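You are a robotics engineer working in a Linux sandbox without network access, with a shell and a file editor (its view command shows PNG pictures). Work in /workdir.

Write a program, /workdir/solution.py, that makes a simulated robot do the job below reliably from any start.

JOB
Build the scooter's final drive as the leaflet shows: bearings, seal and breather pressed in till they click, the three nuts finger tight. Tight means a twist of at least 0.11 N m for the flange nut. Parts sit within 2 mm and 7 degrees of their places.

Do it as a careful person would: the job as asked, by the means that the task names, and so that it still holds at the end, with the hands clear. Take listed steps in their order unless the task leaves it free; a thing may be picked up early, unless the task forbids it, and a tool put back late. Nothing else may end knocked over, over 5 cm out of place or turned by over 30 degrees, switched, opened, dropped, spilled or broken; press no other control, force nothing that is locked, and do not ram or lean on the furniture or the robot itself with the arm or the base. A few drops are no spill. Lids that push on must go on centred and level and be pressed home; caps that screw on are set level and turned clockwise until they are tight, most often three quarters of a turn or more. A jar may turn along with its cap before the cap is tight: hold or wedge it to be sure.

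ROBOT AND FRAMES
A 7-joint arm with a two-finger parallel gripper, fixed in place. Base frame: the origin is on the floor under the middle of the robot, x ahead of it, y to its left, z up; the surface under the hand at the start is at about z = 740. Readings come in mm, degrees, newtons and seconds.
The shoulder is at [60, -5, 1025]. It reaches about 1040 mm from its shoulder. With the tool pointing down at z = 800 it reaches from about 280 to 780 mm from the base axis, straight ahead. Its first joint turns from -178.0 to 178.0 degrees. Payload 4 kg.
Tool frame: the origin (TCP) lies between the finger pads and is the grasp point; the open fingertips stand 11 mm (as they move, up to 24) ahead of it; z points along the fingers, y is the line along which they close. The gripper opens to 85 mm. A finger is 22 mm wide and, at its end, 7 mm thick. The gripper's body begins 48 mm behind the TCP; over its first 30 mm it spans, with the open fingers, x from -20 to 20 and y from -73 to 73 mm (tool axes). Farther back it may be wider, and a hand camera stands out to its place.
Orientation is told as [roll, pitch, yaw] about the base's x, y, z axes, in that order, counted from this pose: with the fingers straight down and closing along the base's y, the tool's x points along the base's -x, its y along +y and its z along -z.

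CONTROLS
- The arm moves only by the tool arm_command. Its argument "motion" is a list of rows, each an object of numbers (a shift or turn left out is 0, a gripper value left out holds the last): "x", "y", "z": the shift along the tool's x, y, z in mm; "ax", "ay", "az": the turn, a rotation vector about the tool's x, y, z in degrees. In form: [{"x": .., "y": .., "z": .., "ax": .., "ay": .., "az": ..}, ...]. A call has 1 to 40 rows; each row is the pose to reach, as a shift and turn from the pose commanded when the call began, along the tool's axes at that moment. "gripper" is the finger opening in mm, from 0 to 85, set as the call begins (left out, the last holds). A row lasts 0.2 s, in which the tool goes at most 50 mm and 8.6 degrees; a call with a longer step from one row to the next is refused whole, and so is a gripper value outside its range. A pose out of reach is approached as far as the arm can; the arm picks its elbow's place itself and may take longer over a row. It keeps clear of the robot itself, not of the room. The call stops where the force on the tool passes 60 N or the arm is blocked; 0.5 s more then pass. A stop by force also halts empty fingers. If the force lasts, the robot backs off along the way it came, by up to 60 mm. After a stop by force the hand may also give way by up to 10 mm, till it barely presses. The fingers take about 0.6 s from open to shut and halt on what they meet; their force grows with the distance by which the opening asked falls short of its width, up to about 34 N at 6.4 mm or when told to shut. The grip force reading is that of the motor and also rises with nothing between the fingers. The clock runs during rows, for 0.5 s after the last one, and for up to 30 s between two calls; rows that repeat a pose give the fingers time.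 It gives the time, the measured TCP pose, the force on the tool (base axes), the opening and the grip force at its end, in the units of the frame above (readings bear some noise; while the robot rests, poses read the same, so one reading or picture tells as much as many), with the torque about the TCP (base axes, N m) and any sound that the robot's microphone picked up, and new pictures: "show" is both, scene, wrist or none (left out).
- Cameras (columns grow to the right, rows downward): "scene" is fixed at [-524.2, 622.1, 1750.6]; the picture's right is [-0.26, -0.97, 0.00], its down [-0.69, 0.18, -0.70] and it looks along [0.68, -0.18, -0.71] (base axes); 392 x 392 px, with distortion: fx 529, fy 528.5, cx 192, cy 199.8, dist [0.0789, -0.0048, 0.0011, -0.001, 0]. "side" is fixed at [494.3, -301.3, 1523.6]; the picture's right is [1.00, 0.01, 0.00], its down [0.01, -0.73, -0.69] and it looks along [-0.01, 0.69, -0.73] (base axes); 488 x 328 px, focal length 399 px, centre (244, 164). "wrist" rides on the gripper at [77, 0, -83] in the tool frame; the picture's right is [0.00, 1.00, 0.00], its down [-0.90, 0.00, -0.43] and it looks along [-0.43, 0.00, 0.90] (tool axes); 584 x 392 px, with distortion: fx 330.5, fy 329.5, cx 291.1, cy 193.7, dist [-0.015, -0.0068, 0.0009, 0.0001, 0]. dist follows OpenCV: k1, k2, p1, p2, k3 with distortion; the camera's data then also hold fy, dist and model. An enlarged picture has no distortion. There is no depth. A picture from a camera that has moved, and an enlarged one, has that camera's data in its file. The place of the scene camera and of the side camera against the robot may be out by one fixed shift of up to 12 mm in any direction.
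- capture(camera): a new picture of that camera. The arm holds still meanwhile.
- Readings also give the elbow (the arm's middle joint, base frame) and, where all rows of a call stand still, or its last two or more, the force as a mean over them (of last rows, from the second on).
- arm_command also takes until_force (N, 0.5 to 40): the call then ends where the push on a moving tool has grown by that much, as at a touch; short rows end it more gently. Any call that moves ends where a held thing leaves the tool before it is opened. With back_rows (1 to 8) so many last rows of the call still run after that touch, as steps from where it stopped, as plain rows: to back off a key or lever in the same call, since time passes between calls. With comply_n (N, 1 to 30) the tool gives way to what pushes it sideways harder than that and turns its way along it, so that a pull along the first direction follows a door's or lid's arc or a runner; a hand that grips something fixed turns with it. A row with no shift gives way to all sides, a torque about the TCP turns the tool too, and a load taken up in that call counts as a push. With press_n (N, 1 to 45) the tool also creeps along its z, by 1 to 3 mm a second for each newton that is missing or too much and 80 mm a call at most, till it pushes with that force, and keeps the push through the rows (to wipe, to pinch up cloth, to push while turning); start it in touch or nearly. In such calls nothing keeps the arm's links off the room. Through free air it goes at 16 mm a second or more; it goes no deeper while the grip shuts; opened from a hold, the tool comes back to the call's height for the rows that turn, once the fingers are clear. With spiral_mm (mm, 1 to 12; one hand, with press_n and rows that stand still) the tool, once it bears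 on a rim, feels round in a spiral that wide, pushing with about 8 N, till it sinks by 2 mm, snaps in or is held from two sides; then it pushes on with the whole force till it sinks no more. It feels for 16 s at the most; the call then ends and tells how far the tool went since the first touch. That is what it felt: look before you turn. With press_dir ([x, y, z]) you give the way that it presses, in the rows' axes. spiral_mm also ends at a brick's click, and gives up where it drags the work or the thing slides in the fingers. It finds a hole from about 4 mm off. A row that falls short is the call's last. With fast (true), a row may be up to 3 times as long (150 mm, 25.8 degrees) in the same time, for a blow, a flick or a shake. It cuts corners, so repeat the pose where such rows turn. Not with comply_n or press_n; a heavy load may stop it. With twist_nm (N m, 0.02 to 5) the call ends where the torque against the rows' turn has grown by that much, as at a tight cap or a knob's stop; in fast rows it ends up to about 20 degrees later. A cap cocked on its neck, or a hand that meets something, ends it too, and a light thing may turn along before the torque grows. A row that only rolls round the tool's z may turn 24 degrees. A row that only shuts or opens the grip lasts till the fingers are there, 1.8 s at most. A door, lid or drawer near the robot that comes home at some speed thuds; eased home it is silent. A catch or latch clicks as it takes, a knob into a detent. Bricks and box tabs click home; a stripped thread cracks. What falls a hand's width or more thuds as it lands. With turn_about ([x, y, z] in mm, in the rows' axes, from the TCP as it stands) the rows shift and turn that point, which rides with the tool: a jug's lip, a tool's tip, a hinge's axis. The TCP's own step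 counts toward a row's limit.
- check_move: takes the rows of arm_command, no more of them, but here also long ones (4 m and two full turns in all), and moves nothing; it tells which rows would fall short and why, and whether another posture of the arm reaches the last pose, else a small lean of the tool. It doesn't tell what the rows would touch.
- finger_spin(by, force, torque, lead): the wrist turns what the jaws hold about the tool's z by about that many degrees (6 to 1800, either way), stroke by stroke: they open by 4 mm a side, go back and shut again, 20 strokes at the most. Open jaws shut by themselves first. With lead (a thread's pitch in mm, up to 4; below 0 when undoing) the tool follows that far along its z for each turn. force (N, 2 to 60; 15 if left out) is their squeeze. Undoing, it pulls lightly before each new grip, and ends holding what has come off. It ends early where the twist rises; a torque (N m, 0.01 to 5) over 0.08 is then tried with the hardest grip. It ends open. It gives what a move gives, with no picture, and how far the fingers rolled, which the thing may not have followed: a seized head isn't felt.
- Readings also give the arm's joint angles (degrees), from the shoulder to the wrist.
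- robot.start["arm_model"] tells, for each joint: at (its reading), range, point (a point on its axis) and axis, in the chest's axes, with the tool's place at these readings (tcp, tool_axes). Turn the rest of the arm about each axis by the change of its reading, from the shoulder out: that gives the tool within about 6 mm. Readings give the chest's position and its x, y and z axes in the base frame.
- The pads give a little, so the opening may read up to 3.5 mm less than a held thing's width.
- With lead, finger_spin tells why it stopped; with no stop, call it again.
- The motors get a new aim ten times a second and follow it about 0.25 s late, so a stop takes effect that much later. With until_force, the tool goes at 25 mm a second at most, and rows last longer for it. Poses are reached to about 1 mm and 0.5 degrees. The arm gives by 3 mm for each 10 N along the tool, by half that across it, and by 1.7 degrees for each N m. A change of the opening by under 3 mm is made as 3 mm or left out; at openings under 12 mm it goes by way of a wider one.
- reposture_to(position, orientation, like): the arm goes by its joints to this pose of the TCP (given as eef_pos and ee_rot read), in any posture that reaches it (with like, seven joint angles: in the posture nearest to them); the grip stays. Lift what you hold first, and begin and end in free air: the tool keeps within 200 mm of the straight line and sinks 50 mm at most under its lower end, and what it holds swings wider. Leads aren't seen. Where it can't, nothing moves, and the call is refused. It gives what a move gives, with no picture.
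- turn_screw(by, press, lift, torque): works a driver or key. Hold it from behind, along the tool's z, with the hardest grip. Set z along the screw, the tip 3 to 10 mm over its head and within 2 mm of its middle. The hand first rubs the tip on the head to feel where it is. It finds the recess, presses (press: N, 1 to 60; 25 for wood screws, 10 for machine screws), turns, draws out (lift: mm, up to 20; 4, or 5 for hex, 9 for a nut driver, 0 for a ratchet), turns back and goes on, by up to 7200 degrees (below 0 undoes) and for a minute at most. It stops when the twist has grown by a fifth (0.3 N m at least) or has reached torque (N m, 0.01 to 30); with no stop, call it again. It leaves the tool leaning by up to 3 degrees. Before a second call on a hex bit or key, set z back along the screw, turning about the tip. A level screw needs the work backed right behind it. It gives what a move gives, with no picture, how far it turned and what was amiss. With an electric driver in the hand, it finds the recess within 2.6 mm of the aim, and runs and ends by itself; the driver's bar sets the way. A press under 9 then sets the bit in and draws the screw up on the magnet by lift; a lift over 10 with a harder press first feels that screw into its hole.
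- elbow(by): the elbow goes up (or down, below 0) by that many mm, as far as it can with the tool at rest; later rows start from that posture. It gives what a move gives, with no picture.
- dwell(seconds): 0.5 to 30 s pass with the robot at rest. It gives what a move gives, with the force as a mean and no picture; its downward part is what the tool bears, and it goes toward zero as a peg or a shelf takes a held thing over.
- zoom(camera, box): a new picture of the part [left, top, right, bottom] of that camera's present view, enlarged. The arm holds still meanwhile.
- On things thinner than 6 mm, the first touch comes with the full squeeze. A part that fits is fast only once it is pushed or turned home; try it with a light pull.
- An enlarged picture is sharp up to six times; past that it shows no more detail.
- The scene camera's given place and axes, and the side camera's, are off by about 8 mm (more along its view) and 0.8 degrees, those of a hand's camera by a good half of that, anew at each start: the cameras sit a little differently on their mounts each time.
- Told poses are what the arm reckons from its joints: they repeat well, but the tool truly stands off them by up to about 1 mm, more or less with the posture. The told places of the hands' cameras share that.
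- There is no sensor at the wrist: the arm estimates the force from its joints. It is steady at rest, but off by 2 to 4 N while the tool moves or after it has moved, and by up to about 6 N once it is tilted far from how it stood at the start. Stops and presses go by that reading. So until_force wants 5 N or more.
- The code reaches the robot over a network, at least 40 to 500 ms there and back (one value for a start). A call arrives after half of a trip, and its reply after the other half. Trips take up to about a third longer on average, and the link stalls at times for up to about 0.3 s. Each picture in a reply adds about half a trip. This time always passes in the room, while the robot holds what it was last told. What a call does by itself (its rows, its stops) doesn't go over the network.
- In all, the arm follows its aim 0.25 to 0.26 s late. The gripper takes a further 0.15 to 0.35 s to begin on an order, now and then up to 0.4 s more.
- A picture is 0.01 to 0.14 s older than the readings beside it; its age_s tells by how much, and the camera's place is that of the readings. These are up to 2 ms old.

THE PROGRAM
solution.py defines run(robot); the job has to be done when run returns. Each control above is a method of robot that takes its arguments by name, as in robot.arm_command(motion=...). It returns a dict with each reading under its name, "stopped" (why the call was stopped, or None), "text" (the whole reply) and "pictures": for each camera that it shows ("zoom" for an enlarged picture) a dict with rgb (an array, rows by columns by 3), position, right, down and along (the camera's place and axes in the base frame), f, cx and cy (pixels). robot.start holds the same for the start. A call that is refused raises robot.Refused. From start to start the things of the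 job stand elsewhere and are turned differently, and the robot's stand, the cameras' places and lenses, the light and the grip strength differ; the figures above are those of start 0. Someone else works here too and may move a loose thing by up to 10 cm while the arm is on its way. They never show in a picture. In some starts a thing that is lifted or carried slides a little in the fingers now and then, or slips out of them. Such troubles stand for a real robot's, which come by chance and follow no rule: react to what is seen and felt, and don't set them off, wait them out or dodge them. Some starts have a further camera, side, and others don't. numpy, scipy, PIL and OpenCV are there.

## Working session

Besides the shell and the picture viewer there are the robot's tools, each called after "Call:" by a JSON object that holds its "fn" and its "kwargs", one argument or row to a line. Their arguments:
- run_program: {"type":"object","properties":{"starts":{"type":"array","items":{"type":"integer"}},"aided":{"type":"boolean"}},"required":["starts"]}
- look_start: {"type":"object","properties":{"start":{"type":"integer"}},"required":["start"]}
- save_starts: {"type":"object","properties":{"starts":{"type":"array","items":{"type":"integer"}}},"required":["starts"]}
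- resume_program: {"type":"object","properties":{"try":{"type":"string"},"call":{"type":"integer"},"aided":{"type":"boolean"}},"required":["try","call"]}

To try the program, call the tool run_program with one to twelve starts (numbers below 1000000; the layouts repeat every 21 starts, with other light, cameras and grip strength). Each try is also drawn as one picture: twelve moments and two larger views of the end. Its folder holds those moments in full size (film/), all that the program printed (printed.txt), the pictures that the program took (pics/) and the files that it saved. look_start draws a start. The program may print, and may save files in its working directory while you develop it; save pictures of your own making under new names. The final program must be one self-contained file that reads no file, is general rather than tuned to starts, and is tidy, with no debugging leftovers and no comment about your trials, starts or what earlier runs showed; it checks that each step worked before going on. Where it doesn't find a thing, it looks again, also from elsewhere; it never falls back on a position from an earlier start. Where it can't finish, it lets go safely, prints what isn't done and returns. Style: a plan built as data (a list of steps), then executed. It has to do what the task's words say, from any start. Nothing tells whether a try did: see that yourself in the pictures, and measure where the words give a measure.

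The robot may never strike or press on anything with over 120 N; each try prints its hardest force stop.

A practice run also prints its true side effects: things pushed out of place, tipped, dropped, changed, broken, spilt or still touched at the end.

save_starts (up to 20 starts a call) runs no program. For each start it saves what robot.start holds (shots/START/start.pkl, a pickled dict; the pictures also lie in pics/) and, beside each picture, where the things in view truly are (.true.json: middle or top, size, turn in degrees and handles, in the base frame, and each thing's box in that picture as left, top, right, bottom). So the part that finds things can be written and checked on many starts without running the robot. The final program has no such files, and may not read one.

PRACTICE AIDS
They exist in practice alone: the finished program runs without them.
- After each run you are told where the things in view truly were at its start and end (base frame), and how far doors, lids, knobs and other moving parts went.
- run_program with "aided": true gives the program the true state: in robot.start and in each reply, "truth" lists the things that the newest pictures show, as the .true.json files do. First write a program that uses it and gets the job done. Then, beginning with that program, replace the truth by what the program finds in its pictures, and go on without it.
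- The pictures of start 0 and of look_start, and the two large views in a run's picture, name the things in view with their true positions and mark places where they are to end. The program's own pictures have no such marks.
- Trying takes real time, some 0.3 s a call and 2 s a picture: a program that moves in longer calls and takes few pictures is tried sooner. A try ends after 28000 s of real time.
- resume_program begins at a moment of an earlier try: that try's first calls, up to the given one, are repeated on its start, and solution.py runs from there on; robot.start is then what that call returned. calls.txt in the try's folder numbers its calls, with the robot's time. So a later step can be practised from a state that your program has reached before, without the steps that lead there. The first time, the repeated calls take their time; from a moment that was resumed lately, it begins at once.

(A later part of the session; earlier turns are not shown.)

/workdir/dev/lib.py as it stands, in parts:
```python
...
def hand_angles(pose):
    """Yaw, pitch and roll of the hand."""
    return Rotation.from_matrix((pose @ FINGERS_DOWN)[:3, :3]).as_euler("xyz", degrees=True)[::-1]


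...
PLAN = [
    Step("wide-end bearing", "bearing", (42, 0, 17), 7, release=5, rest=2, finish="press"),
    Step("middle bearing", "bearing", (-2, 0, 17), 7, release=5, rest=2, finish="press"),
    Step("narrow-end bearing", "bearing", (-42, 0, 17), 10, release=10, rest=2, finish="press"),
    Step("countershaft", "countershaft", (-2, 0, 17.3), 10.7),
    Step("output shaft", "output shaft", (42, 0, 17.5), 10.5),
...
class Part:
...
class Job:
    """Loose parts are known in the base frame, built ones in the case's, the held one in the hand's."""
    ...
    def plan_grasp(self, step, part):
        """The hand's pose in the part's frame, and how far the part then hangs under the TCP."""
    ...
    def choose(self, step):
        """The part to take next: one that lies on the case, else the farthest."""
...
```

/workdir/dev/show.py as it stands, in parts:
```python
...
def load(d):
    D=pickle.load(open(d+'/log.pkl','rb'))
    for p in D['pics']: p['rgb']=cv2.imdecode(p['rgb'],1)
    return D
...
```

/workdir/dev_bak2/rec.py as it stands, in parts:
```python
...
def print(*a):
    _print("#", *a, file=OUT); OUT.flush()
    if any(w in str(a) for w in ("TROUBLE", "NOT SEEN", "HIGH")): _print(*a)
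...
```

```bash
cd /workdir; cat dev/arm.py; cat dev/rec.py; cat dev/x5.py dev/x6.py dev/x7.py; cat dev/t29.py
```

```text
# ---------------------------------------------------------------- moving the arm

SHOULDER = np.array([60.0, 0.0, 1025.0])
UPPER_ARM, FOREARM, WRIST_BEHIND_TCP = 420.0, 314.0, 312.0
ARM_SPAN, MOST_TWIST = 712.0, 155.0
FRAME = np.array([584, 392])
LENS = 330.0, np.array([291.1, 193.7])
HAND_BODY = np.array([[(-20, 0, -78), (20, 73, -48)], [(-45, 0, -190), (45, 48, -78)],
                      [(40, 0, -115), (100, 48, -68)]], float)


class Trouble(Exception):
    """A step went wrong; the text says how."""


class Shortfall(Trouble):
    """The arm's joints didn't let it reach a pose."""


class Lost(Trouble):
    """A part is not to be seen from anywhere."""


def bearing_of(point):
    return np.degrees(np.arctan2(point[1] - SHOULDER[1], point[0] - SHOULDER[0]))


def range_of(point):
    return float(norm(point[:2] - SHOULDER[:2]))


def polar(pose):
    """Bearing, range, height, wrist roll (0 with the camera outward), pitch and roll of the hand."""
    point, (yaw, pitch, roll) = pose[:3, 3], hand_angles(pose)
    return np.array([bearing_of(point), range_of(point), point[2],
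                     wrap(yaw - bearing_of(point) + 180), pitch, roll])


def from_polar(bearing, distance, height, twist=0.0, pitch=0.0, roll=0.0):
    point = SHOULDER * (1, 1, 0) + distance * heading(bearing) + height * UP
    return hand_pose(point, bearing + twist - 180, pitch, roll)


def wrist_of(pose):
    return pose[:3, 3] - WRIST_BEHIND_TCP * pose[:3, 2]


def stretch(pose):
    return norm(wrist_of(pose) - SHOULDER)


def wrist_bend(pose):
    """How much lower than the forearm the fingers point, with the elbow up."""
    wrist, span = wrist_of(pose), stretch(pose)
    forearm = (np.arcsin((wrist[2] - SHOULDER[2]) / span)
               - np.arccos(min((span ** 2 + FOREARM ** 2 - UPPER_ARM ** 2) / (2 * span * FOREARM), 1)))
    return np.degrees(forearm - np.arctan2(pose[2, 2], pose[:3, 2] @ heading(bearing_of(wrist))))


def strain(pose):
    """A penalty for a pose of the hand that twists the wrist, bends it too little or too much, or is too far."""
    twist = abs(polar(pose)[3])
    return (twist / 150 + max(0, twist - MOST_TWIST) + max(0, abs(wrist_bend(pose) - 60) - 48) / 2
            + max(0, stretch(pose) - ARM_SPAN))


def reachable(pose):
    return stretch(pose) <= ARM_SPAN and abs(polar(pose)[3]) <= MOST_TWIST


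def lean_of(pose):
    return 180 - tilt_of(pose)


def hand_boxes(opening):
    """Boxes round the half of the hand on the tool's +y side."""
    return np.vstack([finger_boxes(opening), HAND_BODY])


def lowest(pose, opening):
    """The height of the hand's lowest corner."""
    upward = pose[2, 0], -abs(pose[2, 1]), pose[2, 2]
    return pose[2, 3] + (hand_boxes(opening) * upward).min(1).sum(1).min()


def clearance(pose, opening, points):
    """The least distance from the hand to the points; it goes below zero with the number that it touches."""
    local = apply(inv(pose), points)
    local[:, 1] = abs(local[:, 1])
    boxes = hand_boxes(opening)
    outside = np.maximum(np.maximum(boxes[:, :1] - local, local - boxes[:, 1:]), 0)
    gaps = np.sqrt((outside * outside).sum(2).min(0))
    return gaps.min(initial=100) - np.log1p(np.count_nonzero(gaps == 0))


class Arm:
    """The robot's controls in terms of poses in the base frame."""

    def __init__(self, robot):
        self.robot, self.correction = robot, np.eye(4)
        self.pose, self.holding, self.clicked = np.eye(4), None, False
        self.note(robot.start)

    def note(self, reply):
        """Take in a reply. self.pose is the commanded pose, which under a load is not the measured one."""
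        self.reply, self.opening = reply, reply["opening"]
        self.measured = hand_pose(reply["eef_pos"], *reply["ee_rot"][::-1])
        self.clicked |= any(sound in str(reply.get("heard")) for sound in ("snap", "click"))
        astray = norm(self.measured[:3, 3] - self.pose[:3, 3]) > 2.5 and norm(reply["contact_force"]) < 4.5
        self.fell_short = "out of reach" in reply["text"]
        if reply["stopped"] or self.fell_short or astray:
            self.pose = self.measured

    def call(self, control, goal=None, **arguments):
        """Use a control that ends at the goal, or where it pleases; tell why it was stopped, if it was."""
        try:
            reply = getattr(self.robot, control)(**arguments)
        except self.robot.Refused as refusal:
            self.note(self.robot.dwell(seconds=0.5))
            self.pose = self.measured
            raise Trouble(f"the robot refused a move ({refusal})") from None
        self.pose = hand_pose(reply["eef_pos"], *reply["ee_rot"][::-1]) if goal is None else goal
        self.note(reply)
        return reply["stopped"]

    def grips(self, width):
        """Whether the fingers bear on something of that width."""
        return abs(self.opening - width + 0.5) < 3 and self.reply["gripper_force"] > 0.5

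    def follow(self, way, **options):
        """Go through the poses. Only a touch that was asked for may end the way early."""
        while way:
            leg, way = way[:20], way[20:]
            rows = []
            for pose in leg:
                step = inv(self.pose) @ pose
                turn = Rotation.from_matrix(step[:3, :3]).as_rotvec(degrees=True)
                rows.append(dict(zip(("x", "y", "z", "ax", "ay", "az"), map(float, [*step[:3, 3], *turn]))))
            stopped = self.call("arm_command", leg[-1], motion=rows, **options) or ""
            if self.holding and ("held thing" in stopped or not self.grips(self.holding)):
                self.holding = None
                raise Trouble("the part slipped out of the fingers")
            if stopped and "held thing" not in stopped and not {"until_force", "press_n"} & set(options):
                raise Trouble(f"the arm {stopped}")
            if stopped:
                break
            if self.fell_short:
                raise Shortfall("the arm fell short of a pose")

    def go_home(self, bearing):
        """Take the usual posture, high over the bench, with the elbow up."""
        self.call("reposture_to", position=from_polar(bearing, 480, 1100)[:3, 3].tolist(),
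                  orientation=[0, 25.5, float(wrap(bearing - 180))], like=[float(bearing), 0, 0, 95, 0, 60, 0])

    def move(self, *goals, stride=40.0, **options):
        """Go to each goal in turn, swinging round the shoulder rather than across it."""
        way, here = [], polar(self.pose)
        for goal in goals:
            change = polar(goal) - here
            length = norm([np.radians(change[0]) * (here[1] + max(change[1], 0)), *change[1:3]])
            turn = np.hypot(abs(change[0] + change[3]) + abs(change[5]), change[4])
            count = int(np.ceil(max(length / stride, turn / 8, 1)))
            way += [from_polar(*(here + change * (k + 1) / count)) for k in range(count)]
            here = here + change
        self.follow(way + way[-1:], **options)

    def lift(self, rise, **options):
        self.move(shifted(self.pose, rise * UP), **options)

    def roll(self, angle, sink=0.0, notch=23.5, **options):
        """Let the fingers move, then turn about the tool's axis, clockwise as seen from the wrist."""
        shares = np.linspace(0, 1, int(np.ceil(abs(angle) / notch)) + 1)
        self.follow([self.pose @ pose_of(sink * share * UP, angle * share) for share in shares], **options)

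    def fingers(self, opening):
        self.holding = None
        self.follow([self.pose] * 3, gripper=float(opening))

    def press(self, force, rows=8, **options):
        """Push straight down, ease off again, and tell the pose reached under the load."""
        self.follow([self.pose] * rows, press_n=float(force), press_dir=(-self.pose[2, :3]).tolist(), **options)
        deepest = self.pose = self.measured
        for _ in range(5):
            load = self.reply["contact_force"][2]
            if load < 4:
                break
            self.lift(load / 1.8, stride=8)
        self.pose = self.measured
        return deepest

    def picture(self, box):
        """An enlarged picture. The arm stops a little off its command, anew each time, so only half is corrected."""
        reply = self.robot.zoom(camera="wrist", box=[int(round(side)) for side in box])
        view = View(reply["pictures"]["zoom"], self.opening, self.correction)
        self.pose = halfway(self.pose, view.hand)
        return view

    def look_at(self, points, margin):
        """An enlarged picture that holds the points with a margin (mm) round them."""
        local = apply(inv(self.pose @ MOUNT @ self.correction), np.atleast_2d(points))
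        depth = np.maximum(local[:, 2:], 40)
        low, high = (np.clip((local[:, :2] + side) / depth * LENS[0] + LENS[1], 0, FRAME)
                     for side in (-margin, margin))
        low, high = low.min(0), high.max(0)
        size = FRAME * max(1 / 6, *((high - low) / FRAME))
        corner = np.clip((low + high - size) / 2, 0, FRAME - size)
        return self.picture([*corner, *(corner + size)])


# ======== development recorder
import time; T0 = time.time()
import pickle, base64, zlib, traceback
np.set_printoptions(precision=2, suppress=True, linewidth=170)
LOG = []; PICS = []; OUT = open("trace.txt", "w"); NCALL = [CFG.get("call", 0)]
_print = print
def trace(*a): _print(*a, file=OUT); OUT.flush()
class Spy:
    def __init__(s, r): s.r = r; s.start = r.start; s.Refused = r.Refused
    def __getattr__(s, n):
        def f(**kw):
            r = getattr(s.r, n)(**kw); NCALL[0] += 1
            o = {k: (np.round(v, 2).tolist() if k != "show" and k != "camera" else v) for k, v in kw.items() if k not in ("motion", "press_dir")}
            if n == "zoom":
                s.truth = r.get("truth"); trace(NCALL[0], "zoom pic", len(PICS))
            elif "eef_pos" in r:
                extra = [l for l in r["text"].split("\n") if l.split(":")[0] not in ("time_s", "eef_pos", "ee_rot", "contact_force", "torque", "opening", "gripper_force", "joint angles", "elbow", "chest position", "chest axes", "mean force", "stops so far", "joints allow a turn about the tool's z of")]
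                trace(NCALL[0], "%ds" % (time.time() - T0), n[:3], len(kw.get("motion", [])), o, "t", r["time_s"], r["eef_pos"], r["ee_rot"], "F", r["contact_force"], "w", r["opening"], r["gripper_force"], "e", int(r["elbow"][2]), r["torque"][2] if n[:3] == "fin" else "", "|".join(extra).replace("the force on the tool changed by as much as was asked; the commanded pose now lies on the row's line, as far along as the tool got", "FORCE"))
            return r
        return f
_vinit = View.__init__
def vinit(s, picture, opening, correction):
    _vinit(s, picture, opening, correction); s.idx = len(PICS)
    PICS.append(dict(picture, rgb=cv2.imencode(".webp", np.asarray(picture["rgb"]), [cv2.IMWRITE_WEBP_QUALITY, 101])[1], opening=opening, correction=correction, truth=getattr(SPY[0], "__dict__", {}).get("truth")))
View.__init__ = vinit
_fit = fit
def fit(views, shape, pose, *a, **k):
    out = _fit(views, shape, pose, *a, **k)
    kind = ([n for n, x in SHAPES.items() if x is shape] + [None])[0]
    if not QUIET[0]:
        LOG.append(dict(views=[v.idx for v in views], kind=kind, start=pose, pose=out, solids=views[-1].solids))
        trace("   fit", kind, [v.idx for v in views], out[:3, 3], "d", out[:3, 3] - pose[:3, 3], "yaw %.1f tilt %.1f" % (yaw_of(out), tilt_of(out)), "q %.2f" % views[-1].match(shape, out)[0])
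    return out
QUIET = [False]; SPY = [None]
KIND = {'gear case on its stand':'case','dark countershaft':'countershaft','long output shaft':'output shaft','golden input shaft':'input shaft','large final gear':'large gear','smaller counter gear':'small gear','bronze collar':'collar','countershaft washer':'washer','case dowel':'dowel','green case gasket':'gasket','gear case cover':'cover','ball bearing':'bearing','flange nut':'nut','oil seal':'seal','red breather cap':'breather'}
def state(job):
    d = {k: v for k, v in job.__dict__.items() if k not in ("robot", "arm", "loose", "built", "held", "placed")}
    return dict(d=d, loose=[(p.kind, p.pose) for p in job.loose], built={k: (p.kind, p.pose) for k, p in job.built.items()}, cor=job.arm.correction, call=NCALL[0])
def hook(cls, name, quiet=False, tell=None):
    old = getattr(cls, name)
    def new(s, *a, **k):
        q = QUIET[0]; QUIET[0] = q or quiet; t = time.process_time()
        try: out = old(s, *a, **k)
        finally: QUIET[0] = q
        if tell: trace("#", name, tell(s, a, out), "cpu %.0f" % (time.process_time() - t) if quiet else "")
        return out
    setattr(cls, name, new)
hook(Job, "take_stock", True, lambda s, a, o: [(p.kind, np.round(p.point).tolist()) for p in s.loose if p.kind == NOW[0].kind])
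hook(Job, "lower", tell=lambda s, a, o: round(o, 1))
hook(Job, "gauge", tell=lambda s, a, o: (round(o, 1), s.arm.clicked))
hook(Job, "sight_stud", tell=lambda s, a, o: s.offset)
def truth_of(kind):
    return [(t["centre"], t["tilt"]) for t in getattr(SPY[0], "__dict__", {}).get("truth") or [] if KIND.get(t["name"]) == kind]
def told(sh, P): return np.round(apply(P, sh.middle), 1).tolist(), round(tilt_of(levelled(sh, P))), round(yaw_of(P))
_find = find_tumbled; CASES = []
def find_tumbled(views, shape, boxes, floor, solids):
    boxes = list(boxes); t = time.process_time(); R = _find(views, shape, boxes, floor, solids)
    if len(boxes) == 1: return R
    CASES.append(dict(views=[v.idx for v in views], kind=NOW[0].kind, boxes=boxes, floor=floor, solids=solids, found=R))
    trace("# tumbled", len(CASES) - 1, CASES[-1]["views"], "cpu %.0f" % (time.process_time() - t), [(round(float(evidence(views, shape, P)), 2), *told(shape, P)) for P in R[:3]], "truth", truth_of(NOW[0].kind))
    return R
_evidence = evidence
import sys
def evidence(views, shape, pose):
    q = _evidence(views, shape, pose)
    if views[0].idx > views[-1].idx and sys._getframe(1).f_code.co_name == "find_fallen": trace("# close", [v.idx for v in views], round(q, 2), *told(shape, pose))
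    return q
hook(Job, "find_fallen", True, lambda s, a, o: None if o is None else (told(TUMBLED[a[0]], o), "case", np.round(apply(inv(s.case) @ o, TUMBLED[a[0]].middle)).tolist()))
hook(Job, "plan_cross_grasp", True, lambda s, a, o: (polar(o[0]).round(), o[1], "room %.1f" % clearance(o[0], o[1] + 9, s.obstacles(o[0][:3, 3], 220)), "low %.1f" % (lowest(o[0], o[1] + 9) - s.floor)))
hook(Job, "plan_setting_down", True, lambda s, a, o: (polar(o).round(), "tilt", round(tilt_of(o @ a[1]))))
NOW = [PLAN[0]]; S = {}; FULL = list(PLAN)
def tinit(s, text):
    Exception.__init__(s, text); trace("# TROUBLE", text); _print(FULL.index(NOW[0]), text[:60])
Trouble.__init__ = tinit
_ready, _do, _run = Job.get_ready, Job.do, run
def ready(job):
    if "state" in CFG:
        st = pickle.loads(zlib.decompress(base64.b64decode(CFG["state"]))); job.__dict__.update(st["d"]); job.arm.correction = st["cor"]
        job.loose = [Part(*p) for p in st["loose"]]; job.built = {k: Part(*p) for k, p in st["built"].items()}
    else:
        QUIET[0] = True; _ready(job); QUIET[0] = False
        trace("stock", len(job.loose), job.leaflet is not None, job.arm.correction[:3, 3], job.case[:3, 3])
def do(job, step):
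    k = FULL.index(step)
    if k in CFG["steps"]:
        NOW[0] = step; S[k] = state(job); trace("=== step", k, step.name, "from call", NCALL[0]); _do(job, step); S[k + 1] = state(job)
Job.get_ready, Job.do = ready, do
def run(robot):
    robot = SPY[0] = Spy(robot)
    try: _run(robot)
    except Exception as e: trace(traceback.format_exc()); _print("CRASH", repr(e)[:150])
    finally: pickle.dump(dict(cases=CASES, log=LOG, pics=PICS, states=S), open("log.pkl", "wb"))

# ---- gasket threading statistics: thread, take off again, repeat
_thread = Job.thread; JOB = []
_fit2 = fit
def fit(views, shape, pose, spread, *a, **k):
    out = _fit2(views, shape, pose, spread, *a, **k)
    if shape is SHAPES["gasket"] and JOB:
        eyes = np.pad(STUDS, ((0, 0), (0, 1))); e = apply(out, eyes) - apply(JOB[0].case, eyes)
        trace("# EYES", round(e[:, 2].mean() - 28), np.round(norm(e[:, :2], axis=1), 2), np.round(e[:, 2] - e[:, 2].mean(), 1))
    return out
def thread(s, step):
    rng = np.random.default_rng(1); JOB[:] = [s]
    for k in range(6):
        h = _thread(s, step); trace("# THREAD", k, round(h, 1))
        if k == 5: return h
        s.arm.lift(step.entry + 8 - h, stride=8)
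        s.arm.move(shifted(s.arm.pose, (*rng.normal(0, 8, 2), 15)))
        s.aim(step); s.arm.move(s.hand_at(step, 0, step.entry + 5), stride=20); s.aim(step)
Job.thread = thread

# ---- deliberate drops of gasket and cover, on the move
DROPS = {12: 3, 13: 4}
_place = Job.place
def _drop(s, step):
    k = FULL.index(step); rng = np.random.default_rng(int(abs(s.case[0, 3]) * 1000) + 17 * k + DROPS.get(k, 0))
    if DROPS.get(k, 0) == 0: return _place(s, step)
    DROPS[k] -= 1; share = rng.uniform(0.1, 1.0) ** 0.7
    here, there = polar(s.aloft(s.arm.pose, s.under)), polar(s.aloft(s.hand_at(step, 0, 0), s.under))
    s.travel(from_polar(*(here + (there - here) * max(share - 0.25, 0))), s.under)
    s.arm.holding = None
    s.arm.move(from_polar(*(here + (there - here) * min(share + 0.1, 1))), gripper=GRIPS[step.kind].width + 10.0)
    trace("# DROP", step.kind, round(share, 2))
    raise Trouble("dropped")
Job.place = _drop
_do2 = Job.do
def _go(s, step):
    try: _do2(s, step)
    except Trouble as e:
        trace("# FAILED", step.name, e); _print("FAILED", step.name); s.held = s.placed = s.lost_near = None; s.get_clear()
Job.do = _go
TRIES = 9
_spots = spots_round
def spots_round(point): return _spots(point)[:1]

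def _find(views, shape, boxes, floor, solids):
    T = [t for t in SPY[0].truth or [] if KIND.get(t["name"]) == NOW[0].kind]
    if not T: return []
    t = T[0]; R = []; trace("# TRUTH", t)
    for d in range(0, 360, 15 if t["tilt"] > 2 else 120):
        P = pose_of(yaw=d, pitch=t["tilt"]) @ pose_of(yaw=-d)
        P = min((P @ pose_of(yaw=y) for y in range(360)), key=lambda Q: abs(wrap(yaw_of(Q) - t["yaw"])))
        P = shifted(P @ pose_of(-shape.middle), np.array(t["centre"]) + 0.8 * UP)
        R.append(fit(views, shape, P, (4, 4, 4, 12, 12, 12), reaches=(4, 3, 2, 1.5, 1, 0.7, 0.5)))
    return [max(R, key=lambda P: _evidence(views, shape, P))]
_sharpen = sharpen
def sharpen(views, shape, pose): return fit(views, shape, pose, (4, 4, 4, 12, 12, 12))
"""offline: wide (+close) search with colour cue. args: run_start:case ..."""
from t27 import *
import time
def setup(D,d,ci):
    step,tr=info(d,ci);C=D['cases'][ci];st=D['states'][step];case=st['d']['case'];sh=TUMBLED[C['kind']]
    loose=[(a,b) for a,b in st['loose'] if (norm(C['solids'][:,:2]-b[:2,3],axis=1)<3).any() or a in('gasket',)]
    parts=[Part(*p) for p in [('case',case)]+[(a,case@b) for a,b in st['built'].values()]+loose]
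    first=[int(m) for m in re.findall(r'zoom pic (\d+)',open(d+'/trace.txt').read().split(f'=== step {step} ')[1])]
    e=[e for e in D['log'] if e['kind']==C['kind'] and e['views'][-1]>first[0] and len(e['views'])==1][0];v=view(D,e['views'][0]);v.solids=e['solids']
    own=v.read(v.smooth,apply(e['pose'],sh.body))
    V=[view(D,i) for i in C['views']];T=likeness_table(own,V)
    for v in V:v.attune(T,parts)
    return C,V,parts,tr,T
def like(V,sh,P): return np.concatenate([v.read(v.likeness,apply(P,sh.body)) for v in V]).mean()
def fmt(V,sh,R,tr):
    return ' '.join('%.2f/L%.2f/t%d'%(evidence(V,sh,P),like(V,sh,P),tilt_of(levelled(sh,P)))+('*' if any(norm(apply(P,sh.middle)-t[0])<5 for t in tr) else '') for P in R)
if __name__=='__main__':
  cur=None;ims=[]
  for a in sys.argv[1:]:
    d,ci=a.split(':');d='runs/'+d.replace('_','_start');ci=int(ci)
    if d!=cur: D=load(d);cur=d
    C,V,parts,tr,T=setup(D,d,ci);sh=TUMBLED[C['kind']];sc=C['floor'],solids_of(parts);t=time.time()
    R=find_tumbled(V,sh,C.get('boxes') or boxes_round(C['point'],sh,*sc),*sc)
    print(a,C['kind'],'%.0fs'%(time.time()-t),fmt(V,sh,R[:3],tr),'T',[t[1] for t in tr],flush=True)
    ims.append(cv2.cvtColor(np.uint8(V[2].likeness*255),cv2.COLOR_GRAY2RGB))
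  mont(ims,4,'pics/t_%s.png'%sys.argv[1].replace(':','_'),360)
```

```bash
cd /workdir; ls runs | tail -40; cat dev/t27.py; cat dev/t34.py; sed -n '/=== step 12/,/=== step 13/p' runs/028_start0/trace.txt | cut -c1-220 | head -60
```

```text
023_start12
023_start13
023_start14
023_start15
023_start16
023_start17
024_start45
024_start46
024_start47
024_start48
024_start49
024_start50
024_start51
024_start52
024_start53
024_start54
025_start47
025_start48
025_start49
025_start51
026_start47
026_start48
026_start49
026_start51
027_start55
027_start56
027_start57
027_start58
027_start59
027_start60
027_start61
027_start62
027_start63
027_start64
028_start0
028_start13
028_start17
028_start3
028_start5
028_start8
from z1 import *
import re
def info(d,ci):
    for l in open(d+'/trace.txt'):
        l=l.replace('np.float64','')
        if l.startswith('=== step'): step=int(l.split()[2])
        elif l.startswith(f'# tumbled {ci} '): return step,eval(l.split('truth')[1])
if __name__=='__main__':
    ims=[]
    for a in sys.argv[1:]:
        s,ci=a.split(':');d=f'runs/023_start{s}';D=load(d);D['log']=[];C=D['cases'][int(ci)];step,tr=info(d,ci);print(a,C['kind'],tr)
        sh=TUMBLED[C['kind']];c=C['boxes'][len(C['boxes'])//2][0];t=min(tr,key=lambda t:norm(t[0]-c))
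        ims+=[crop(D,i,t[0],sh.size*1.5+5,250) for i in C['views'][1:4]]
    mont(ims,6,'pics/t.png')
from show import *
import re
eyes=np.pad(STUDS,((0,0),(0,1)));R={}
for s in (51,48,49,47):
    d=f'runs/025_start{s}';D=pickle.load(open(d+'/log.pkl','rb'))
    for p in D['pics']: p['rgb']=np.zeros((4,4,3))
    seq=[];pic=None
    for l in open(d+'/trace.txt'):
        if 'OFFSET' in l: break
        m=re.search(r'zoom pic (\d+)',l)
        if m: pic=int(m[1])
        m=re.match(r'# EYES ([\d.]+)',l)
        if m: seq.append((pic,float(m[1])))
    G={};C={}
    for e in D['log']:
        (G if e['kind']=='gasket' else C)[e['views'][-1]]=e['pose']
    case=np.mean([C[i] for i,h in seq if i in C],0)
    print(s,'case sd',np.std([C[i][:2,3] for i,h in seq if i in C],0).round(2),np.std([yaw_of(C[i]) for i,h in seq if i in C]).round(2))
    E=lambda P:(apply(P,eyes)-apply(case,eyes))[:,:2]
    for (i,h),(j,k) in zip(seq,seq[1:]):
        Hi,Hj=view(D,i).hand,view(D,j).hand
        moved=E(Hj@inv(Hi)@G[i])-E(G[i]);key=(h if h>40 else 30,k if k>40 else 30)
        R.setdefault(key,[]).append((E(G[i]),moved,E(G[j])))
for key,v in R.items():
    a,m,b=(np.array(x) for x in zip(*v))
    print(key,len(v),'before %.2f moved %.2f after %.2f (max eye mean %.2f, worst %.2f)'%(*(np.sqrt((x**2).sum(2).mean()) for x in (a,m,b)),norm(b,axis=2).max(1).mean(),norm(b,axis=2).max()),'slope moved/before %.2f'%((a*m).sum()/(a*a).sum()),'in-hand change %.2f'%np.sqrt(((b-a-m)**2).sum(2).mean()))
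=== step 12 gasket from call 72
73 211s arm 13 {} t 151.9 [206.5, 495.9, 872.9] [0.2, -0.1, -106.5] F [-0.4, -1.1, 0.4] w 20.4 0.1 e 1357  
74 zoom pic 30
   fit gasket [30] [176.79 551.48 751.92] d [-0.27 -0.08 -0.  ] yaw -52.4 tilt 0.0 q 0.96
   fit gasket [30] [173.21 553.32 745.02] d [-0.36  0.26 -0.  ] yaw -52.2 tilt 0.0 q 0.54
   fit gasket [30] [178.52 548.97 740.82] d [-0.05 -0.09  0.  ] yaw -53.0 tilt 0.0 q 0.46
75 217s arm 11 {'gripper': 25.0} t 157.3 [145.1, 521.9, 790.4] [0.0, 0.0, -56.7] F [-0.1, -0.6, 0.5] w 24.5 0.1 e 1310  
76 zoom pic 31
   fit gasket [31] [176.27 551.06 751.92] d [-0.02  0.08 -0.  ] yaw -52.4 tilt 0.0 q 0.95
   fit gasket [30, 31] [176.74 551.43 751.92] d [ 0.47  0.37 -0.  ] yaw -52.4 tilt 0.0 q 0.84
   fit gasket [30, 31] [181.25 549.09 745.02] d [ 0.31  0.21 -0.  ] yaw -52.0 tilt 0.0 q 0.23
   fit gasket [30, 31] [184.06 547.36 740.82] d [ 0.27 -0.2  -0.  ] yaw -52.7 tilt 0.0 q 0.12
   fit gasket [31] [176.28 551.06 751.92] d [-0.47 -0.37 -0.  ] yaw -52.4 tilt 0.0 q 0.96
77 220s arm 3 {'until_force': 7} t 159.7 [145.2, 521.5, 770.3] [0.0, 0.1, -56.6] F [-1.0, -0.6, 1.4] w 24.5 0.1 e 1301  
78 zoom pic 32
   fit gasket [32] [176.33 551.13 751.92] d [ 0.06  0.08 -0.  ] yaw -52.4 tilt 0.0 q 0.95
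79 224s arm 3 {'gripper': 15.1} t 162.7 [145.3, 521.5, 770.6] [0.0, 0.1, -56.7] F [-1.0, -0.8, 1.3] w 23.5 1.5 e 1301  stopped in row 3: the held thing left the tool; the commanded pose is now the measured one
80 225s arm 3 {'gripper': 25.0} t 164.3 [145.3, 521.6, 770.6] [0.0, 0.1, -56.7] F [-1.0, -0.6, 1.3] w 24.8 0.1 e 1301  
# TROUBLE the fingers missed the gasket
81 226s arm 4 {} t 165.8 [144.6, 521.7, 875.6] [0.0, 0.1, -56.7] F [-0.8, -1.2, 0.4] w 24.8 0.0 e 1346  
82 227s arm 8 {} t 168.1 [207.2, 497.5, 875.5] [0.0, 0.0, -106.6] F [-0.8, -1.4, 0.2] w 24.8 0.1 e 1357  
83 zoom pic 33
   fit gasket [33] [175.44 552.48 751.92] d [ 0.11 -0.16 -0.  ] yaw -50.2 tilt 0.0 q 0.96
   fit gasket [33] [172.37 554.31 745.02] d [ 0.04  0.18 -0.  ] yaw -49.5 tilt 0.0 q 0.55
   fit gasket [33] [176.96 550.45 740.82] d [ 0.12 -0.18 -0.  ] yaw -50.9 tilt 0.0 q 0.48
84 234s arm 11 {'gripper': 25.0} t 173.5 [144.6, 522.0, 791.2] [0.1, -0.1, -54.7] F [0.4, -1.4, 0.2] w 24.8 0.0 e 1311  
85 zoom pic 34
   fit gasket [34] [175.27 552.07 751.92] d [-0.17  0.09  0.  ] yaw -50.2 tilt 0.0 q 0.95
   fit gasket [33, 34] [175.37 552.36 751.92] d [ 0.1   0.29 -0.  ] yaw -50.2 tilt 0.0 q 0.93
   fit gasket [33, 34] [179.93 550.19 745.02] d [-0.08  0.16 -0.  ] yaw -49.8 tilt 0.0 q 0.19
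   fit gasket [33, 34] [182.83 548.64 740.82] d [-0.07 -0.15 -0.  ] yaw -50.3 tilt 0.0 q 0.11
   fit gasket [34] [175.27 552.07 751.92] d [-0.1  -0.29  0.  ] yaw -50.2 tilt 0.0 q 0.95
86 237s arm 3 {'until_force': 7} t 176.0 [144.2, 521.8, 770.6] [-0.1, 0.2, -54.7] F [0.5, -2.1, 0.7] w 24.8 0.0 e 1300  
87 zoom pic 35
   fit gasket [35] [175.04 551.88 751.92] d [ 0.26 -0.19 -0.  ] yaw -50.2 tilt 0.0 q 0.95
88 239s arm 3 {'gripper': 15.1} t 178.1 [144.5, 521.9, 770.5] [-0.1, 0.1, -54.7] F [0.9, -2.1, 0.9] w 16.0 3.0 e 1300  
89 241s arm 4 {} t 179.5 [145.1, 521.8, 784.7] [-0.1, 0.1, -54.7] F [-1.2, -1.2, 0.2] w 16.0 3.4 e 1306  
90 243s arm 7 {} t 181.7 [257.3, 512.5, 874.3] [0.1, 0.1, -51.9] F [-0.7, -0.7, 1.0] w 16.0 2.7 e 1333  
91 246s arm 5 {'gripper': 26.0} t 183.3 [374.5, 477.0, 873.8] [-0.3, 0.2, -49.4] F [0.3, -0.3, 0.9] w 25.5 0.1 e 1318  
# DROP gasket 0.59
# TROUBLE dropped
92 247s arm 2 {} t 184.4 [374.2, 477.3, 899.8] [-0.2, 0.2, -49.4] F [0.2, -1.1, 0.1] w 25.5 0.1 e 1327  
93 249s arm 4 {} t 185.8 [347.5, 435.1, 1000.7] [-0.2, 0.2, -49.4] F [-0.5, -2.1, 0.8] w 25.5 0.2 e 1378  
94 251s rep 0 {'position': [324.07, 400.83, 1100.0], 'orientation': [0.0, 25.5, -123.38], 'like': [56.62, 0.0, 0.0, 95.0, 0.0, 60.0, 0.0]} t 189.9 [324.2, 401.0, 1100.2] [0.2, 25.6, -123.1] F [-0.1, -2.1, 0.6] w 25.5 0.1
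95 253s arm 5 {'gripper': 85.0} t 192.0 [387.5, 434.3, 970.1] [0.0, 25.6, -127.1] F [-1.3, -2.5, 2.4] w 85.3 0.2 e 1419  
96 zoom pic 36
97 255s arm 3 {'gripper': 85.0} t 193.7 [329.5, 473.6, 970.9] [-0.2, 25.5, -119.7] F [-0.5, -2.1, 1.6] w 85.3 0.0 e 1419  
98 zoom pic 37
99 258s arm 5 {} t 195.7 [395.4, 507.9, 930.4] [-0.2, -0.4, -123.4] F [0.0, -0.9, 0.0] w 85.3 0.1 e 1314  
100 zoom pic 38
101 262s arm 17 {} t 200.0 [334.4, 478.7, 930.9] [0.0, -0.2, 0.4] F [-0.5, -1.1, 0.1] w 85.3 0.0 e 1341  
102 zoom pic 39
103 267s arm 20 {} t 204.9 [371.4, 454.9, 930.4] [-0.1, -0.4, -159.2] F [-0.1, -0.8, -0.4] w 85.3 0.0 e 1355  
104 269s arm 12 {} t 208.0 [391.6, 441.3, 930.1] [0.1, 0.0, 113.0] F [-0.2, -1.7, 0.1] w 85.3 0.0 e 1344  
105 zoom pic 40
# TRUTH {'name': 'green case gasket', 'centre': [316.0, 534.0, 772.0], 'size': [170.0, 102.0, 2.0], 'yaw': -41.0, 'tilt': 24, 'foot_top_z': [736.0, 808.0]}
# tumbled 0 [36, 37, 38, 39, 40] cpu 10 [(0.87, [315.9, 534.6, 773.0], 24, -41)] truth [([316.0, 534.0, 772.0], 24)]
106 295s arm 5 {} t 220.5 [321.6, 526.0, 884.3] [0.3, 0.0, 123.6] F [-0.3, -1.1, 1.4] w 85.3 0.0 e 1308  
107 zoom pic 41
108 299s arm 17 {} t 224.8 [320.4, 545.0, 884.4] [0.0, 0.0, -115.5] F [-1.3, -2.5, 0.5] w 85.3 0.0 e 1307  
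```

```bash
cd /workdir; cat dev/z1.py dev/show.py dev/tools.py; cat > dev/t35.py <<'EOF'
"""compare grasp plans of dev_bak7 and dev on recorded states"""
import sys,pickle,importlib.util,numpy as np
def mod(p,n):
    sp=importlib.util.spec_from_file_location(n,p);m=importlib.util.module_from_spec(sp);sys.modules[n]=m;sp.loader.exec_module(m);return m
A=mod('/workdir/dev_bak7/lib.py','old');B=mod('/workdir/dev/lib.py','new')
def job(M,st):
    j=M.Job.__new__(M.Job);j.rims=np.zeros((0,3));j.bumps=[];j.__dict__.update(st['d']);j.loose=[M.Part(*p) for p in st['loose']];j.built={k:M.Part(*p) for k,p in st['built'].items()};return j
for d in sys.argv[2:]:
    S=pickle.load(open('runs/'+d+'/log.pkl','rb'))['states']
    for k in eval(sys.argv[1]):
        if k not in S: continue
        out=[]
        for M in (A,B):
            j=job(M,S[k]);step=M.PLAN[k]
            ps=[p for p in j.loose if p.kind==step.kind]
            if not ps: break
            part=j.choose(step);g,u=j.plan_grasp(step,part)
            out.append(g)
        if len(out)==2 and abs(out[0]-out[1]).max()>1e-3:
            print(d,k,step.kind,[(np.round(g[:3,3],1).tolist(),np.round(A.hand_angles(g)).tolist()) for g in out],flush=True)
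EOF
time python3 dev/t35.py "range(19)" 027_start55 027_start56 027_start57 027_start58 027_start59 027_start60
```

```text
from show import *
def crop(d,i,pt,half,size=600,items=None):
    D=d if isinstance(d,dict) else load(d);v=view(D,i);last={}
    for e in D['log']:
        if i==e['views'][-1]: last[e['kind']]=e
    c=v.project(np.array(pt,float));h=half*v.scale(np.array(pt,float));k=size/2/h
    M=np.array([[k,0,size/2-c[0]*k],[0,k,size/2-c[1]*k]]);im=cv2.warpAffine(v.image.astype(np.uint8),M,(size,size),flags=cv2.INTER_CUBIC)
    for kind,e in last.items():
        v.solids=e['solids']
        for u,w in v.project(v.outline(SHAPES[kind],e['pose'])[0])@M[:,:2].T+M[:,2]: cv2.circle(im,(int(u*16),int(w*16)),22,(255,0,255),-1,cv2.LINE_AA,4)
    for P in items or []:
        for u,w in v.project(P)@M[:,:2].T+M[:,2]: cv2.circle(im,(int(u*16),int(w*16)),22,(0,255,0),-1,cv2.LINE_AA,4)
    return im
if __name__=='__main__':
    ims=[]
    for r,i,st in (('015',3,0),('015',4,0),('013',19,0),('015',10,1),('015',11,1),('015',18,2)):
        D=load(f'runs/{r}_start1');P=[e for e in D['log'] if e['views']==[i] and e['kind']=='cover'][-1]['pose']
        ims.append(crop(D,i,apply(P,(*STUDS[st],56)),28,items=[apply(P,ring(3,56.5,STUDS[st])[:,:3])]))
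    mont(ims,3,'pics/t.png')
"""show.py run_dir 'pic indices' cols [width] [crop]: pictures with the last fits drawn"""
from tools import *
from lib import *
def load(d):
    D=pickle.load(open(d+'/log.pkl','rb'))
    for p in D['pics']: p['rgb']=cv2.imdecode(p['rgb'],1)
    return D
def view(D,i):
    p=D['pics'][i];return View(p,p['opening'],p['correction'])
if __name__=='__main__':
    D=load(sys.argv[1]);n=len(D['pics']);idx=[i%n for i in eval(sys.argv[2]) if i<n];ims=[]
    for i in idx:
        v=view(D,i);last={}
        for e in D['log']:
            if i==e['views'][-1]: last[e['kind']]=e
        im=v.image.astype(np.uint8).copy()
        for k,e in last.items():
            v.solids=e['solids']
            for u,w in v.project(v.outline(SHAPES[k],e['pose'])[0]): cv2.circle(im,(int(round(u*16)),int(round(w*16))),12,(255,0,255) if k!='case' else (0,255,0),-1,cv2.LINE_AA,4)
        ims.append(im)
    mont(ims,int(sys.argv[3]),'pics/t.png',int(sys.argv[4]) if len(sys.argv)>4 else None,idx)
import sys,pickle,glob,time;sys.path.insert(0,'/workdir/dev')
import numpy as np,cv2
from mont import mont
np.set_printoptions(precision=2,suppress=True,linewidth=170)
KIND={'gear case on its stand':'case','dark countershaft':'countershaft','long output shaft':'output shaft','golden input shaft':'input shaft','large final gear':'large gear','smaller counter gear':'small gear','bronze collar':'collar','countershaft washer':'washer','case dowel':'dowel','green case gasket':'gasket','gear case cover':'cover','ball bearing':'bearing','flange nut':'nut','oil seal':'seal','red breather cap':'breather','seal':'seal','breather':'breather'}
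def overlay(v,items,scale=1,crop=None,r=10):
    im=cv2.resize(v.image.astype(np.uint8),None,fx=scale,fy=scale,interpolation=cv2.INTER_CUBIC)
    allp=[]
    for shape,pose in items:
        P=(v.project(v.outline(shape,pose)[0])+.5)*scale-.5;allp.append(P)
        for u,w in P: cv2.circle(im,(int(round(u*16)),int(round(w*16))),r,(255,0,255),-1,cv2.LINE_AA,4)
    if crop and len(allp[0]):
        P=allp[0];c=(P.min(0)+P.max(0))/2;h=(P.max(0)-P.min(0)).max()/2*1.15+8
        M=np.array([[crop/2/h,0,crop/2-c[0]*crop/2/h],[0,crop/2/h,crop/2-c[1]*crop/2/h]])
        im=cv2.warpAffine(v.image.astype(np.uint8),M,(crop,crop),flags=cv2.INTER_CUBIC)
        for P in allp:
            for u,w in ((P+.5)/scale-.5)@M[:,:2].T+M[:,2]: cv2.circle(im,(int(round(u*16)),int(round(w*16))),r,(255,0,255),-1,cv2.LINE_AA,4)
    return im
027_start55 12 gasket [([10.0, -43.6, 19.0], [-5.0, 0.0, 0.0]), ([4.0, -43.1, 19.0], [-5.0, 0.0, 0.0])]
027_start56 12 gasket [([10.0, -43.6, 19.0], [-5.0, 0.0, 0.0]), ([4.0, -43.1, 19.0], [-5.0, 0.0, 0.0])]
027_start57 12 gasket [([10.0, -43.6, 19.0], [-5.0, 0.0, 0.0]), ([4.0, -43.1, 19.0], [-5.0, 0.0, 0.0])]
027_start58 12 gasket [([10.0, -43.6, 19.0], [-5.0, 0.0, 0.0]), ([4.0, -43.1, 19.0], [-5.0, 0.0, 0.0])]
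027_start59 6 collar [([0.0, 0.0, 25.1], [150.0, 0.0, 0.0]), ([0.0, 5.5, 27.4], [90.0, 30.0, 0.0])]
027_start60 12 gasket [([10.0, -43.6, 19.0], [-5.0, 0.0, 0.0]), ([4.0, -43.1, 19.0], [-5.0, 0.0, 0.0])]
real	0m15.846s
user	0m15.075s
sys	0m0.297s
```

```bash
cd /workdir; for d in runs/019_* runs/024_* runs/027_* runs/01[0-8]_*; do [ -f $d/trace.txt ] && awk -v d=$d '/^=== step/{s=$3" "$4" "$5} /^# TROUBLE/{print d, s, $0}' $d/trace.txt; done | sed 's/# TROUBLE//' | grep -v "027_start59" | cut -c1-140 | grep -i -E "slip|no longer" | head -50
```

```text
runs/019_start34 6 collar from  the collar is no longer where it was
runs/019_start34 6 collar from  the part slipped out of the fingers
runs/019_start34 17 seal from  the part slipped out of the fingers
runs/019_start35 5 large gear  the part slipped out of the fingers
runs/019_start36 1 middle bearing  the part slipped out of the fingers
runs/024_start46 17 seal from  the part slipped out of the fingers
runs/024_start47 2 narrow-end bearing  the bearing is no longer where it was
runs/024_start50 18 breather from  the breather is no longer where it was
runs/024_start53 8 small gear  the part slipped out of the fingers
runs/024_start53 8 small gear  the part slipped out of the fingers
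runs/027_start56 0 wide-end bearing  the bearing is no longer where it was
runs/027_start58 0 wide-end bearing  the part slipped out of the fingers
runs/027_start58 13 cover from  the part slipped out of the fingers
runs/027_start58 13 cover from  the cover is no longer where it was
runs/027_start58 13 cover from  the cover is no longer where it was
runs/027_start58 13 cover from  the cover is no longer where it was
runs/027_start58 13 cover from  the cover is no longer where it was
runs/027_start58 13 cover from  the cover is no longer where it was
runs/027_start58 13 cover from  the cover is no longer where it was
runs/027_start58 13 cover from  the cover is no longer where it was
runs/027_start58 13 cover from  the cover is no longer where it was
runs/027_start58 13 cover from  the cover is no longer where it was
runs/027_start58 13 cover from  the cover is no longer where it was
runs/027_start58 13 cover from  the cover is no longer where it was
runs/027_start61 14 first nut  the nut is no longer where it was
```

```bash
cd /workdir; for s in 0 3 5 8 13 17; do echo "--- $s"; grep -E "^# (tumbled|DROP|TROUBLE|FAILED)|^=== " runs/028_start$s/trace.txt | sed -e 's/np.float64//g' -e 's/^# //' | awk '/^tumbled/{sub(/\[[0-9, ]*\] cpu [0-9]*/,""); sub(/truth.*/,"")} {print}' | grep -v "TROUBLE dropped" | cut -c1-90 | paste -sd'|' | sed -e 's/TROUBLE the /!/g' -e 's/tumbled //g' ; done
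```

```text
--- 0
=== step 0 wide-end bearing from call 30|=== step 4 output shaft from call 55|=== step 12 gasket from call 72|!fingers missed the gasket|DROP gasket 0.59|0  [(0.87, [315.9, 534.6, 773.0], 24, -41)] |DROP gasket 0.83|1  [(0.87, [418.7, 499.3, 762.3], 10, -42)] |DROP gasket 0.22|2  [(0.94, [227.8, 550.7, 750.4], 4, -44)] |!gasket catches on a stud|!gasket catches on a stud|=== step 13 cover from call 275|DROP cover 0.55|3  [(0.85, [411.3, 558.2, 797.6], 27, -37)] |DROP cover 0.81|4  [(0.72, [441.7, 527.9, 802.1], 46, -5)] |DROP cover 0.49|5  [(0.84, [415.6, 556.8, 798.2], 26, -34)] |DROP cover 0.26|6  [(0.87, [332.9, 620.6, 774.4], 0, -52)] 
--- 3
=== step 0 wide-end bearing from call 30|=== step 4 output shaft from call 53|=== step 12 gasket from call 70|DROP gasket 0.27|0  [(0.92, [204.0, 558.7, 774.2], 22, -40)] |DROP gasket 0.48|1  [(0.9, [204.4, 557.9, 773.7], 22, -40)] |DROP gasket 0.4|2  [(0.92, [190.2, 560.9, 773.1], 24, -42)] |!gasket catches on a stud|!gasket catches on a stud|!gasket catches on a stud|!gasket catches on a stud|!gasket catches on a stud|!gasket catches on a stud|FAILED gasket the gasket catches on a stud|=== step 13 cover from call 334|DROP cover 0.95|3  [(0.79, [345.3, 528.0, 818.2], 18, -47)] |DROP cover 0.84|4  [(0.8, [344.1, 531.5, 819.4], 18, -54)] |DROP cover 0.89|5  [(0.8, [342.5, 529.9, 819.2], 18, -54)] |DROP cover 1.0|6  [(0.83, [358.6, 513.2, 823.5], 11, -50)] 
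--- 5
=== step 0 wide-end bearing from call 30|=== step 4 output shaft from call 54|=== step 12 gasket from call 71|DROP gasket 0.54|0  [(0.91, [340.7, 420.1, 751.8], 5, 0)] |DROP gasket 0.28|1  [(0.93, [244.7, 431.3, 750.9], 4, -23)] |DROP gasket 0.64|2  [(0.86, [357.4, 412.4, 752.3], 7, 5)] |!gasket catches on a stud|=== step 13 cover from call 245|DROP cover 0.52|3  [(0.82, [425.2, 458.0, 778.8], 6, 118)] |DROP cover 0.53|4  [(0.82, [412.6, 448.4, 779.4], 6, 119)] |DROP cover 0.41|5  [(0.84, [390.4, 467.1, 781.7], 0, 122)] |DROP cover 0.71|6  [(0.84, [452.9, 396.6, 777.2], 4, 92)] 
--- 8
=== step 0 wide-end bearing from call 30|=== step 4 output shaft from call 54|=== step 12 gasket from call 71|DROP gasket 0.62|0  [(0.85, [312.3, 420.6, 769.1], 19, -81)] |DROP gasket 0.97|1  [(0.75, [408.2, 373.1, 760.6], 22, -116)] |!fingers missed the gasket|2  [(0.75, [408.2, 373.1, 760.7], 22, -116)] |!fingers missed the gasket|3  [(0.77, [408.3, 373.3, 760.4], 22, -116)] |!fingers missed the gasket|4  [(0.77, [408.1, 373.3, 761.0], 22, -116)] |!fingers missed the gasket|5  [(0.77, [408.1, 373.2, 760.8], 22, -116)] |!fingers missed the gasket|6  [(0.75, [408.3, 373.3, 760.8], 22, -116)] |!fingers missed the gasket|7  [(0.75, [408.1, 373.1, 760.8], 22, -116)] |!fingers missed the gasket|FAILED gasket the fingers missed the gasket|=== step 13 cover from call 331|DROP cover 0.83|8  [(0.66, [383.1, 424.1, 786.6], 22, -96)] |DROP cover 0.76|9  [(0.7, [384.4, 440.9, 788.8], 11, -89)] |DROP cover 0.58|10  [(0.82, [366.2, 456.9, 781.8], 1, -78)] |DROP cover 0.69|11  [(0.76, [389.6, 438.7, 788.8], 11, -93)] 
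--- 13
=== step 0 wide-end bearing from call 30|=== step 4 output shaft from call 53|=== step 12 gasket from call 70|!fingers missed the gasket|DROP gasket 0.51|0  [(0.93, [295.5, 501.7, 753.7], 3, -45)] |DROP gasket 0.6|1  [(0.94, [309.0, 497.1, 751.9], 1, -45)] |DROP gasket 0.64|2  [(0.91, [328.9, 492.0, 758.2], 9, -47)] |!gasket catches on a stud|=== step 13 cover from call 245|DROP cover 0.59|3  [(0.84, [368.6, 560.0, 781.0], 1, -74)] |DROP cover 0.66|4  [(0.81, [365.0, 548.6, 786.2], 9, -47)] |DROP cover 0.43|5  [(0.83, [297.5, 610.7, 777.5], 3, -45)] |DROP cover 0.38|6  [(0.85, [317.0, 592.8, 778.5], 3, -45)] 
--- 17
=== step 0 wide-end bearing from call 30|=== step 4 output shaft from call 53|=== step 12 gasket from call 70|DROP gasket 0.94|0  [(0.89, [574.7, 88.3, 762.2], 11, -79)] |!fingers missed the gasket|1  [(0.9, [573.9, 90.5, 762.2], 11, -79)] |!fingers missed the gasket|2  [(0.9, [573.6, 91.6, 761.8], 11, -79)] |!fingers missed the gasket|3  [(0.89, [573.6, 91.4, 761.8], 11, -79)] |!fingers missed the gasket|4  [(0.9, [573.7, 91.6, 761.8], 11, -79)] |!fingers missed the gasket|5  [(0.9, [573.7, 91.6, 761.9], 11, -79)] |!fingers missed the gasket|6  [(0.9, [573.8, 91.5, 761.7], 11, -79)] |!fingers missed the gasket|7  [(0.9, [573.8, 91.7, 761.9], 11, -79)] |!fingers missed the gasket|FAILED gasket the fingers missed the gasket|=== step 13 cover from call 319|DROP cover 0.31|8  [(0.9, [587.7, 240.0, 779.0], 3, -88)] |DROP cover 0.79|9  [(0.77, [601.6, 104.7, 806.8], 42, -59)] |DROP cover 0.37|10  [(0.89, [588.8, 233.4, 779.2], 3, -86)] |DROP cover 0.72|11  [(0.8, [594.2, 151.6, 799.4], 38, -79)] 
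```

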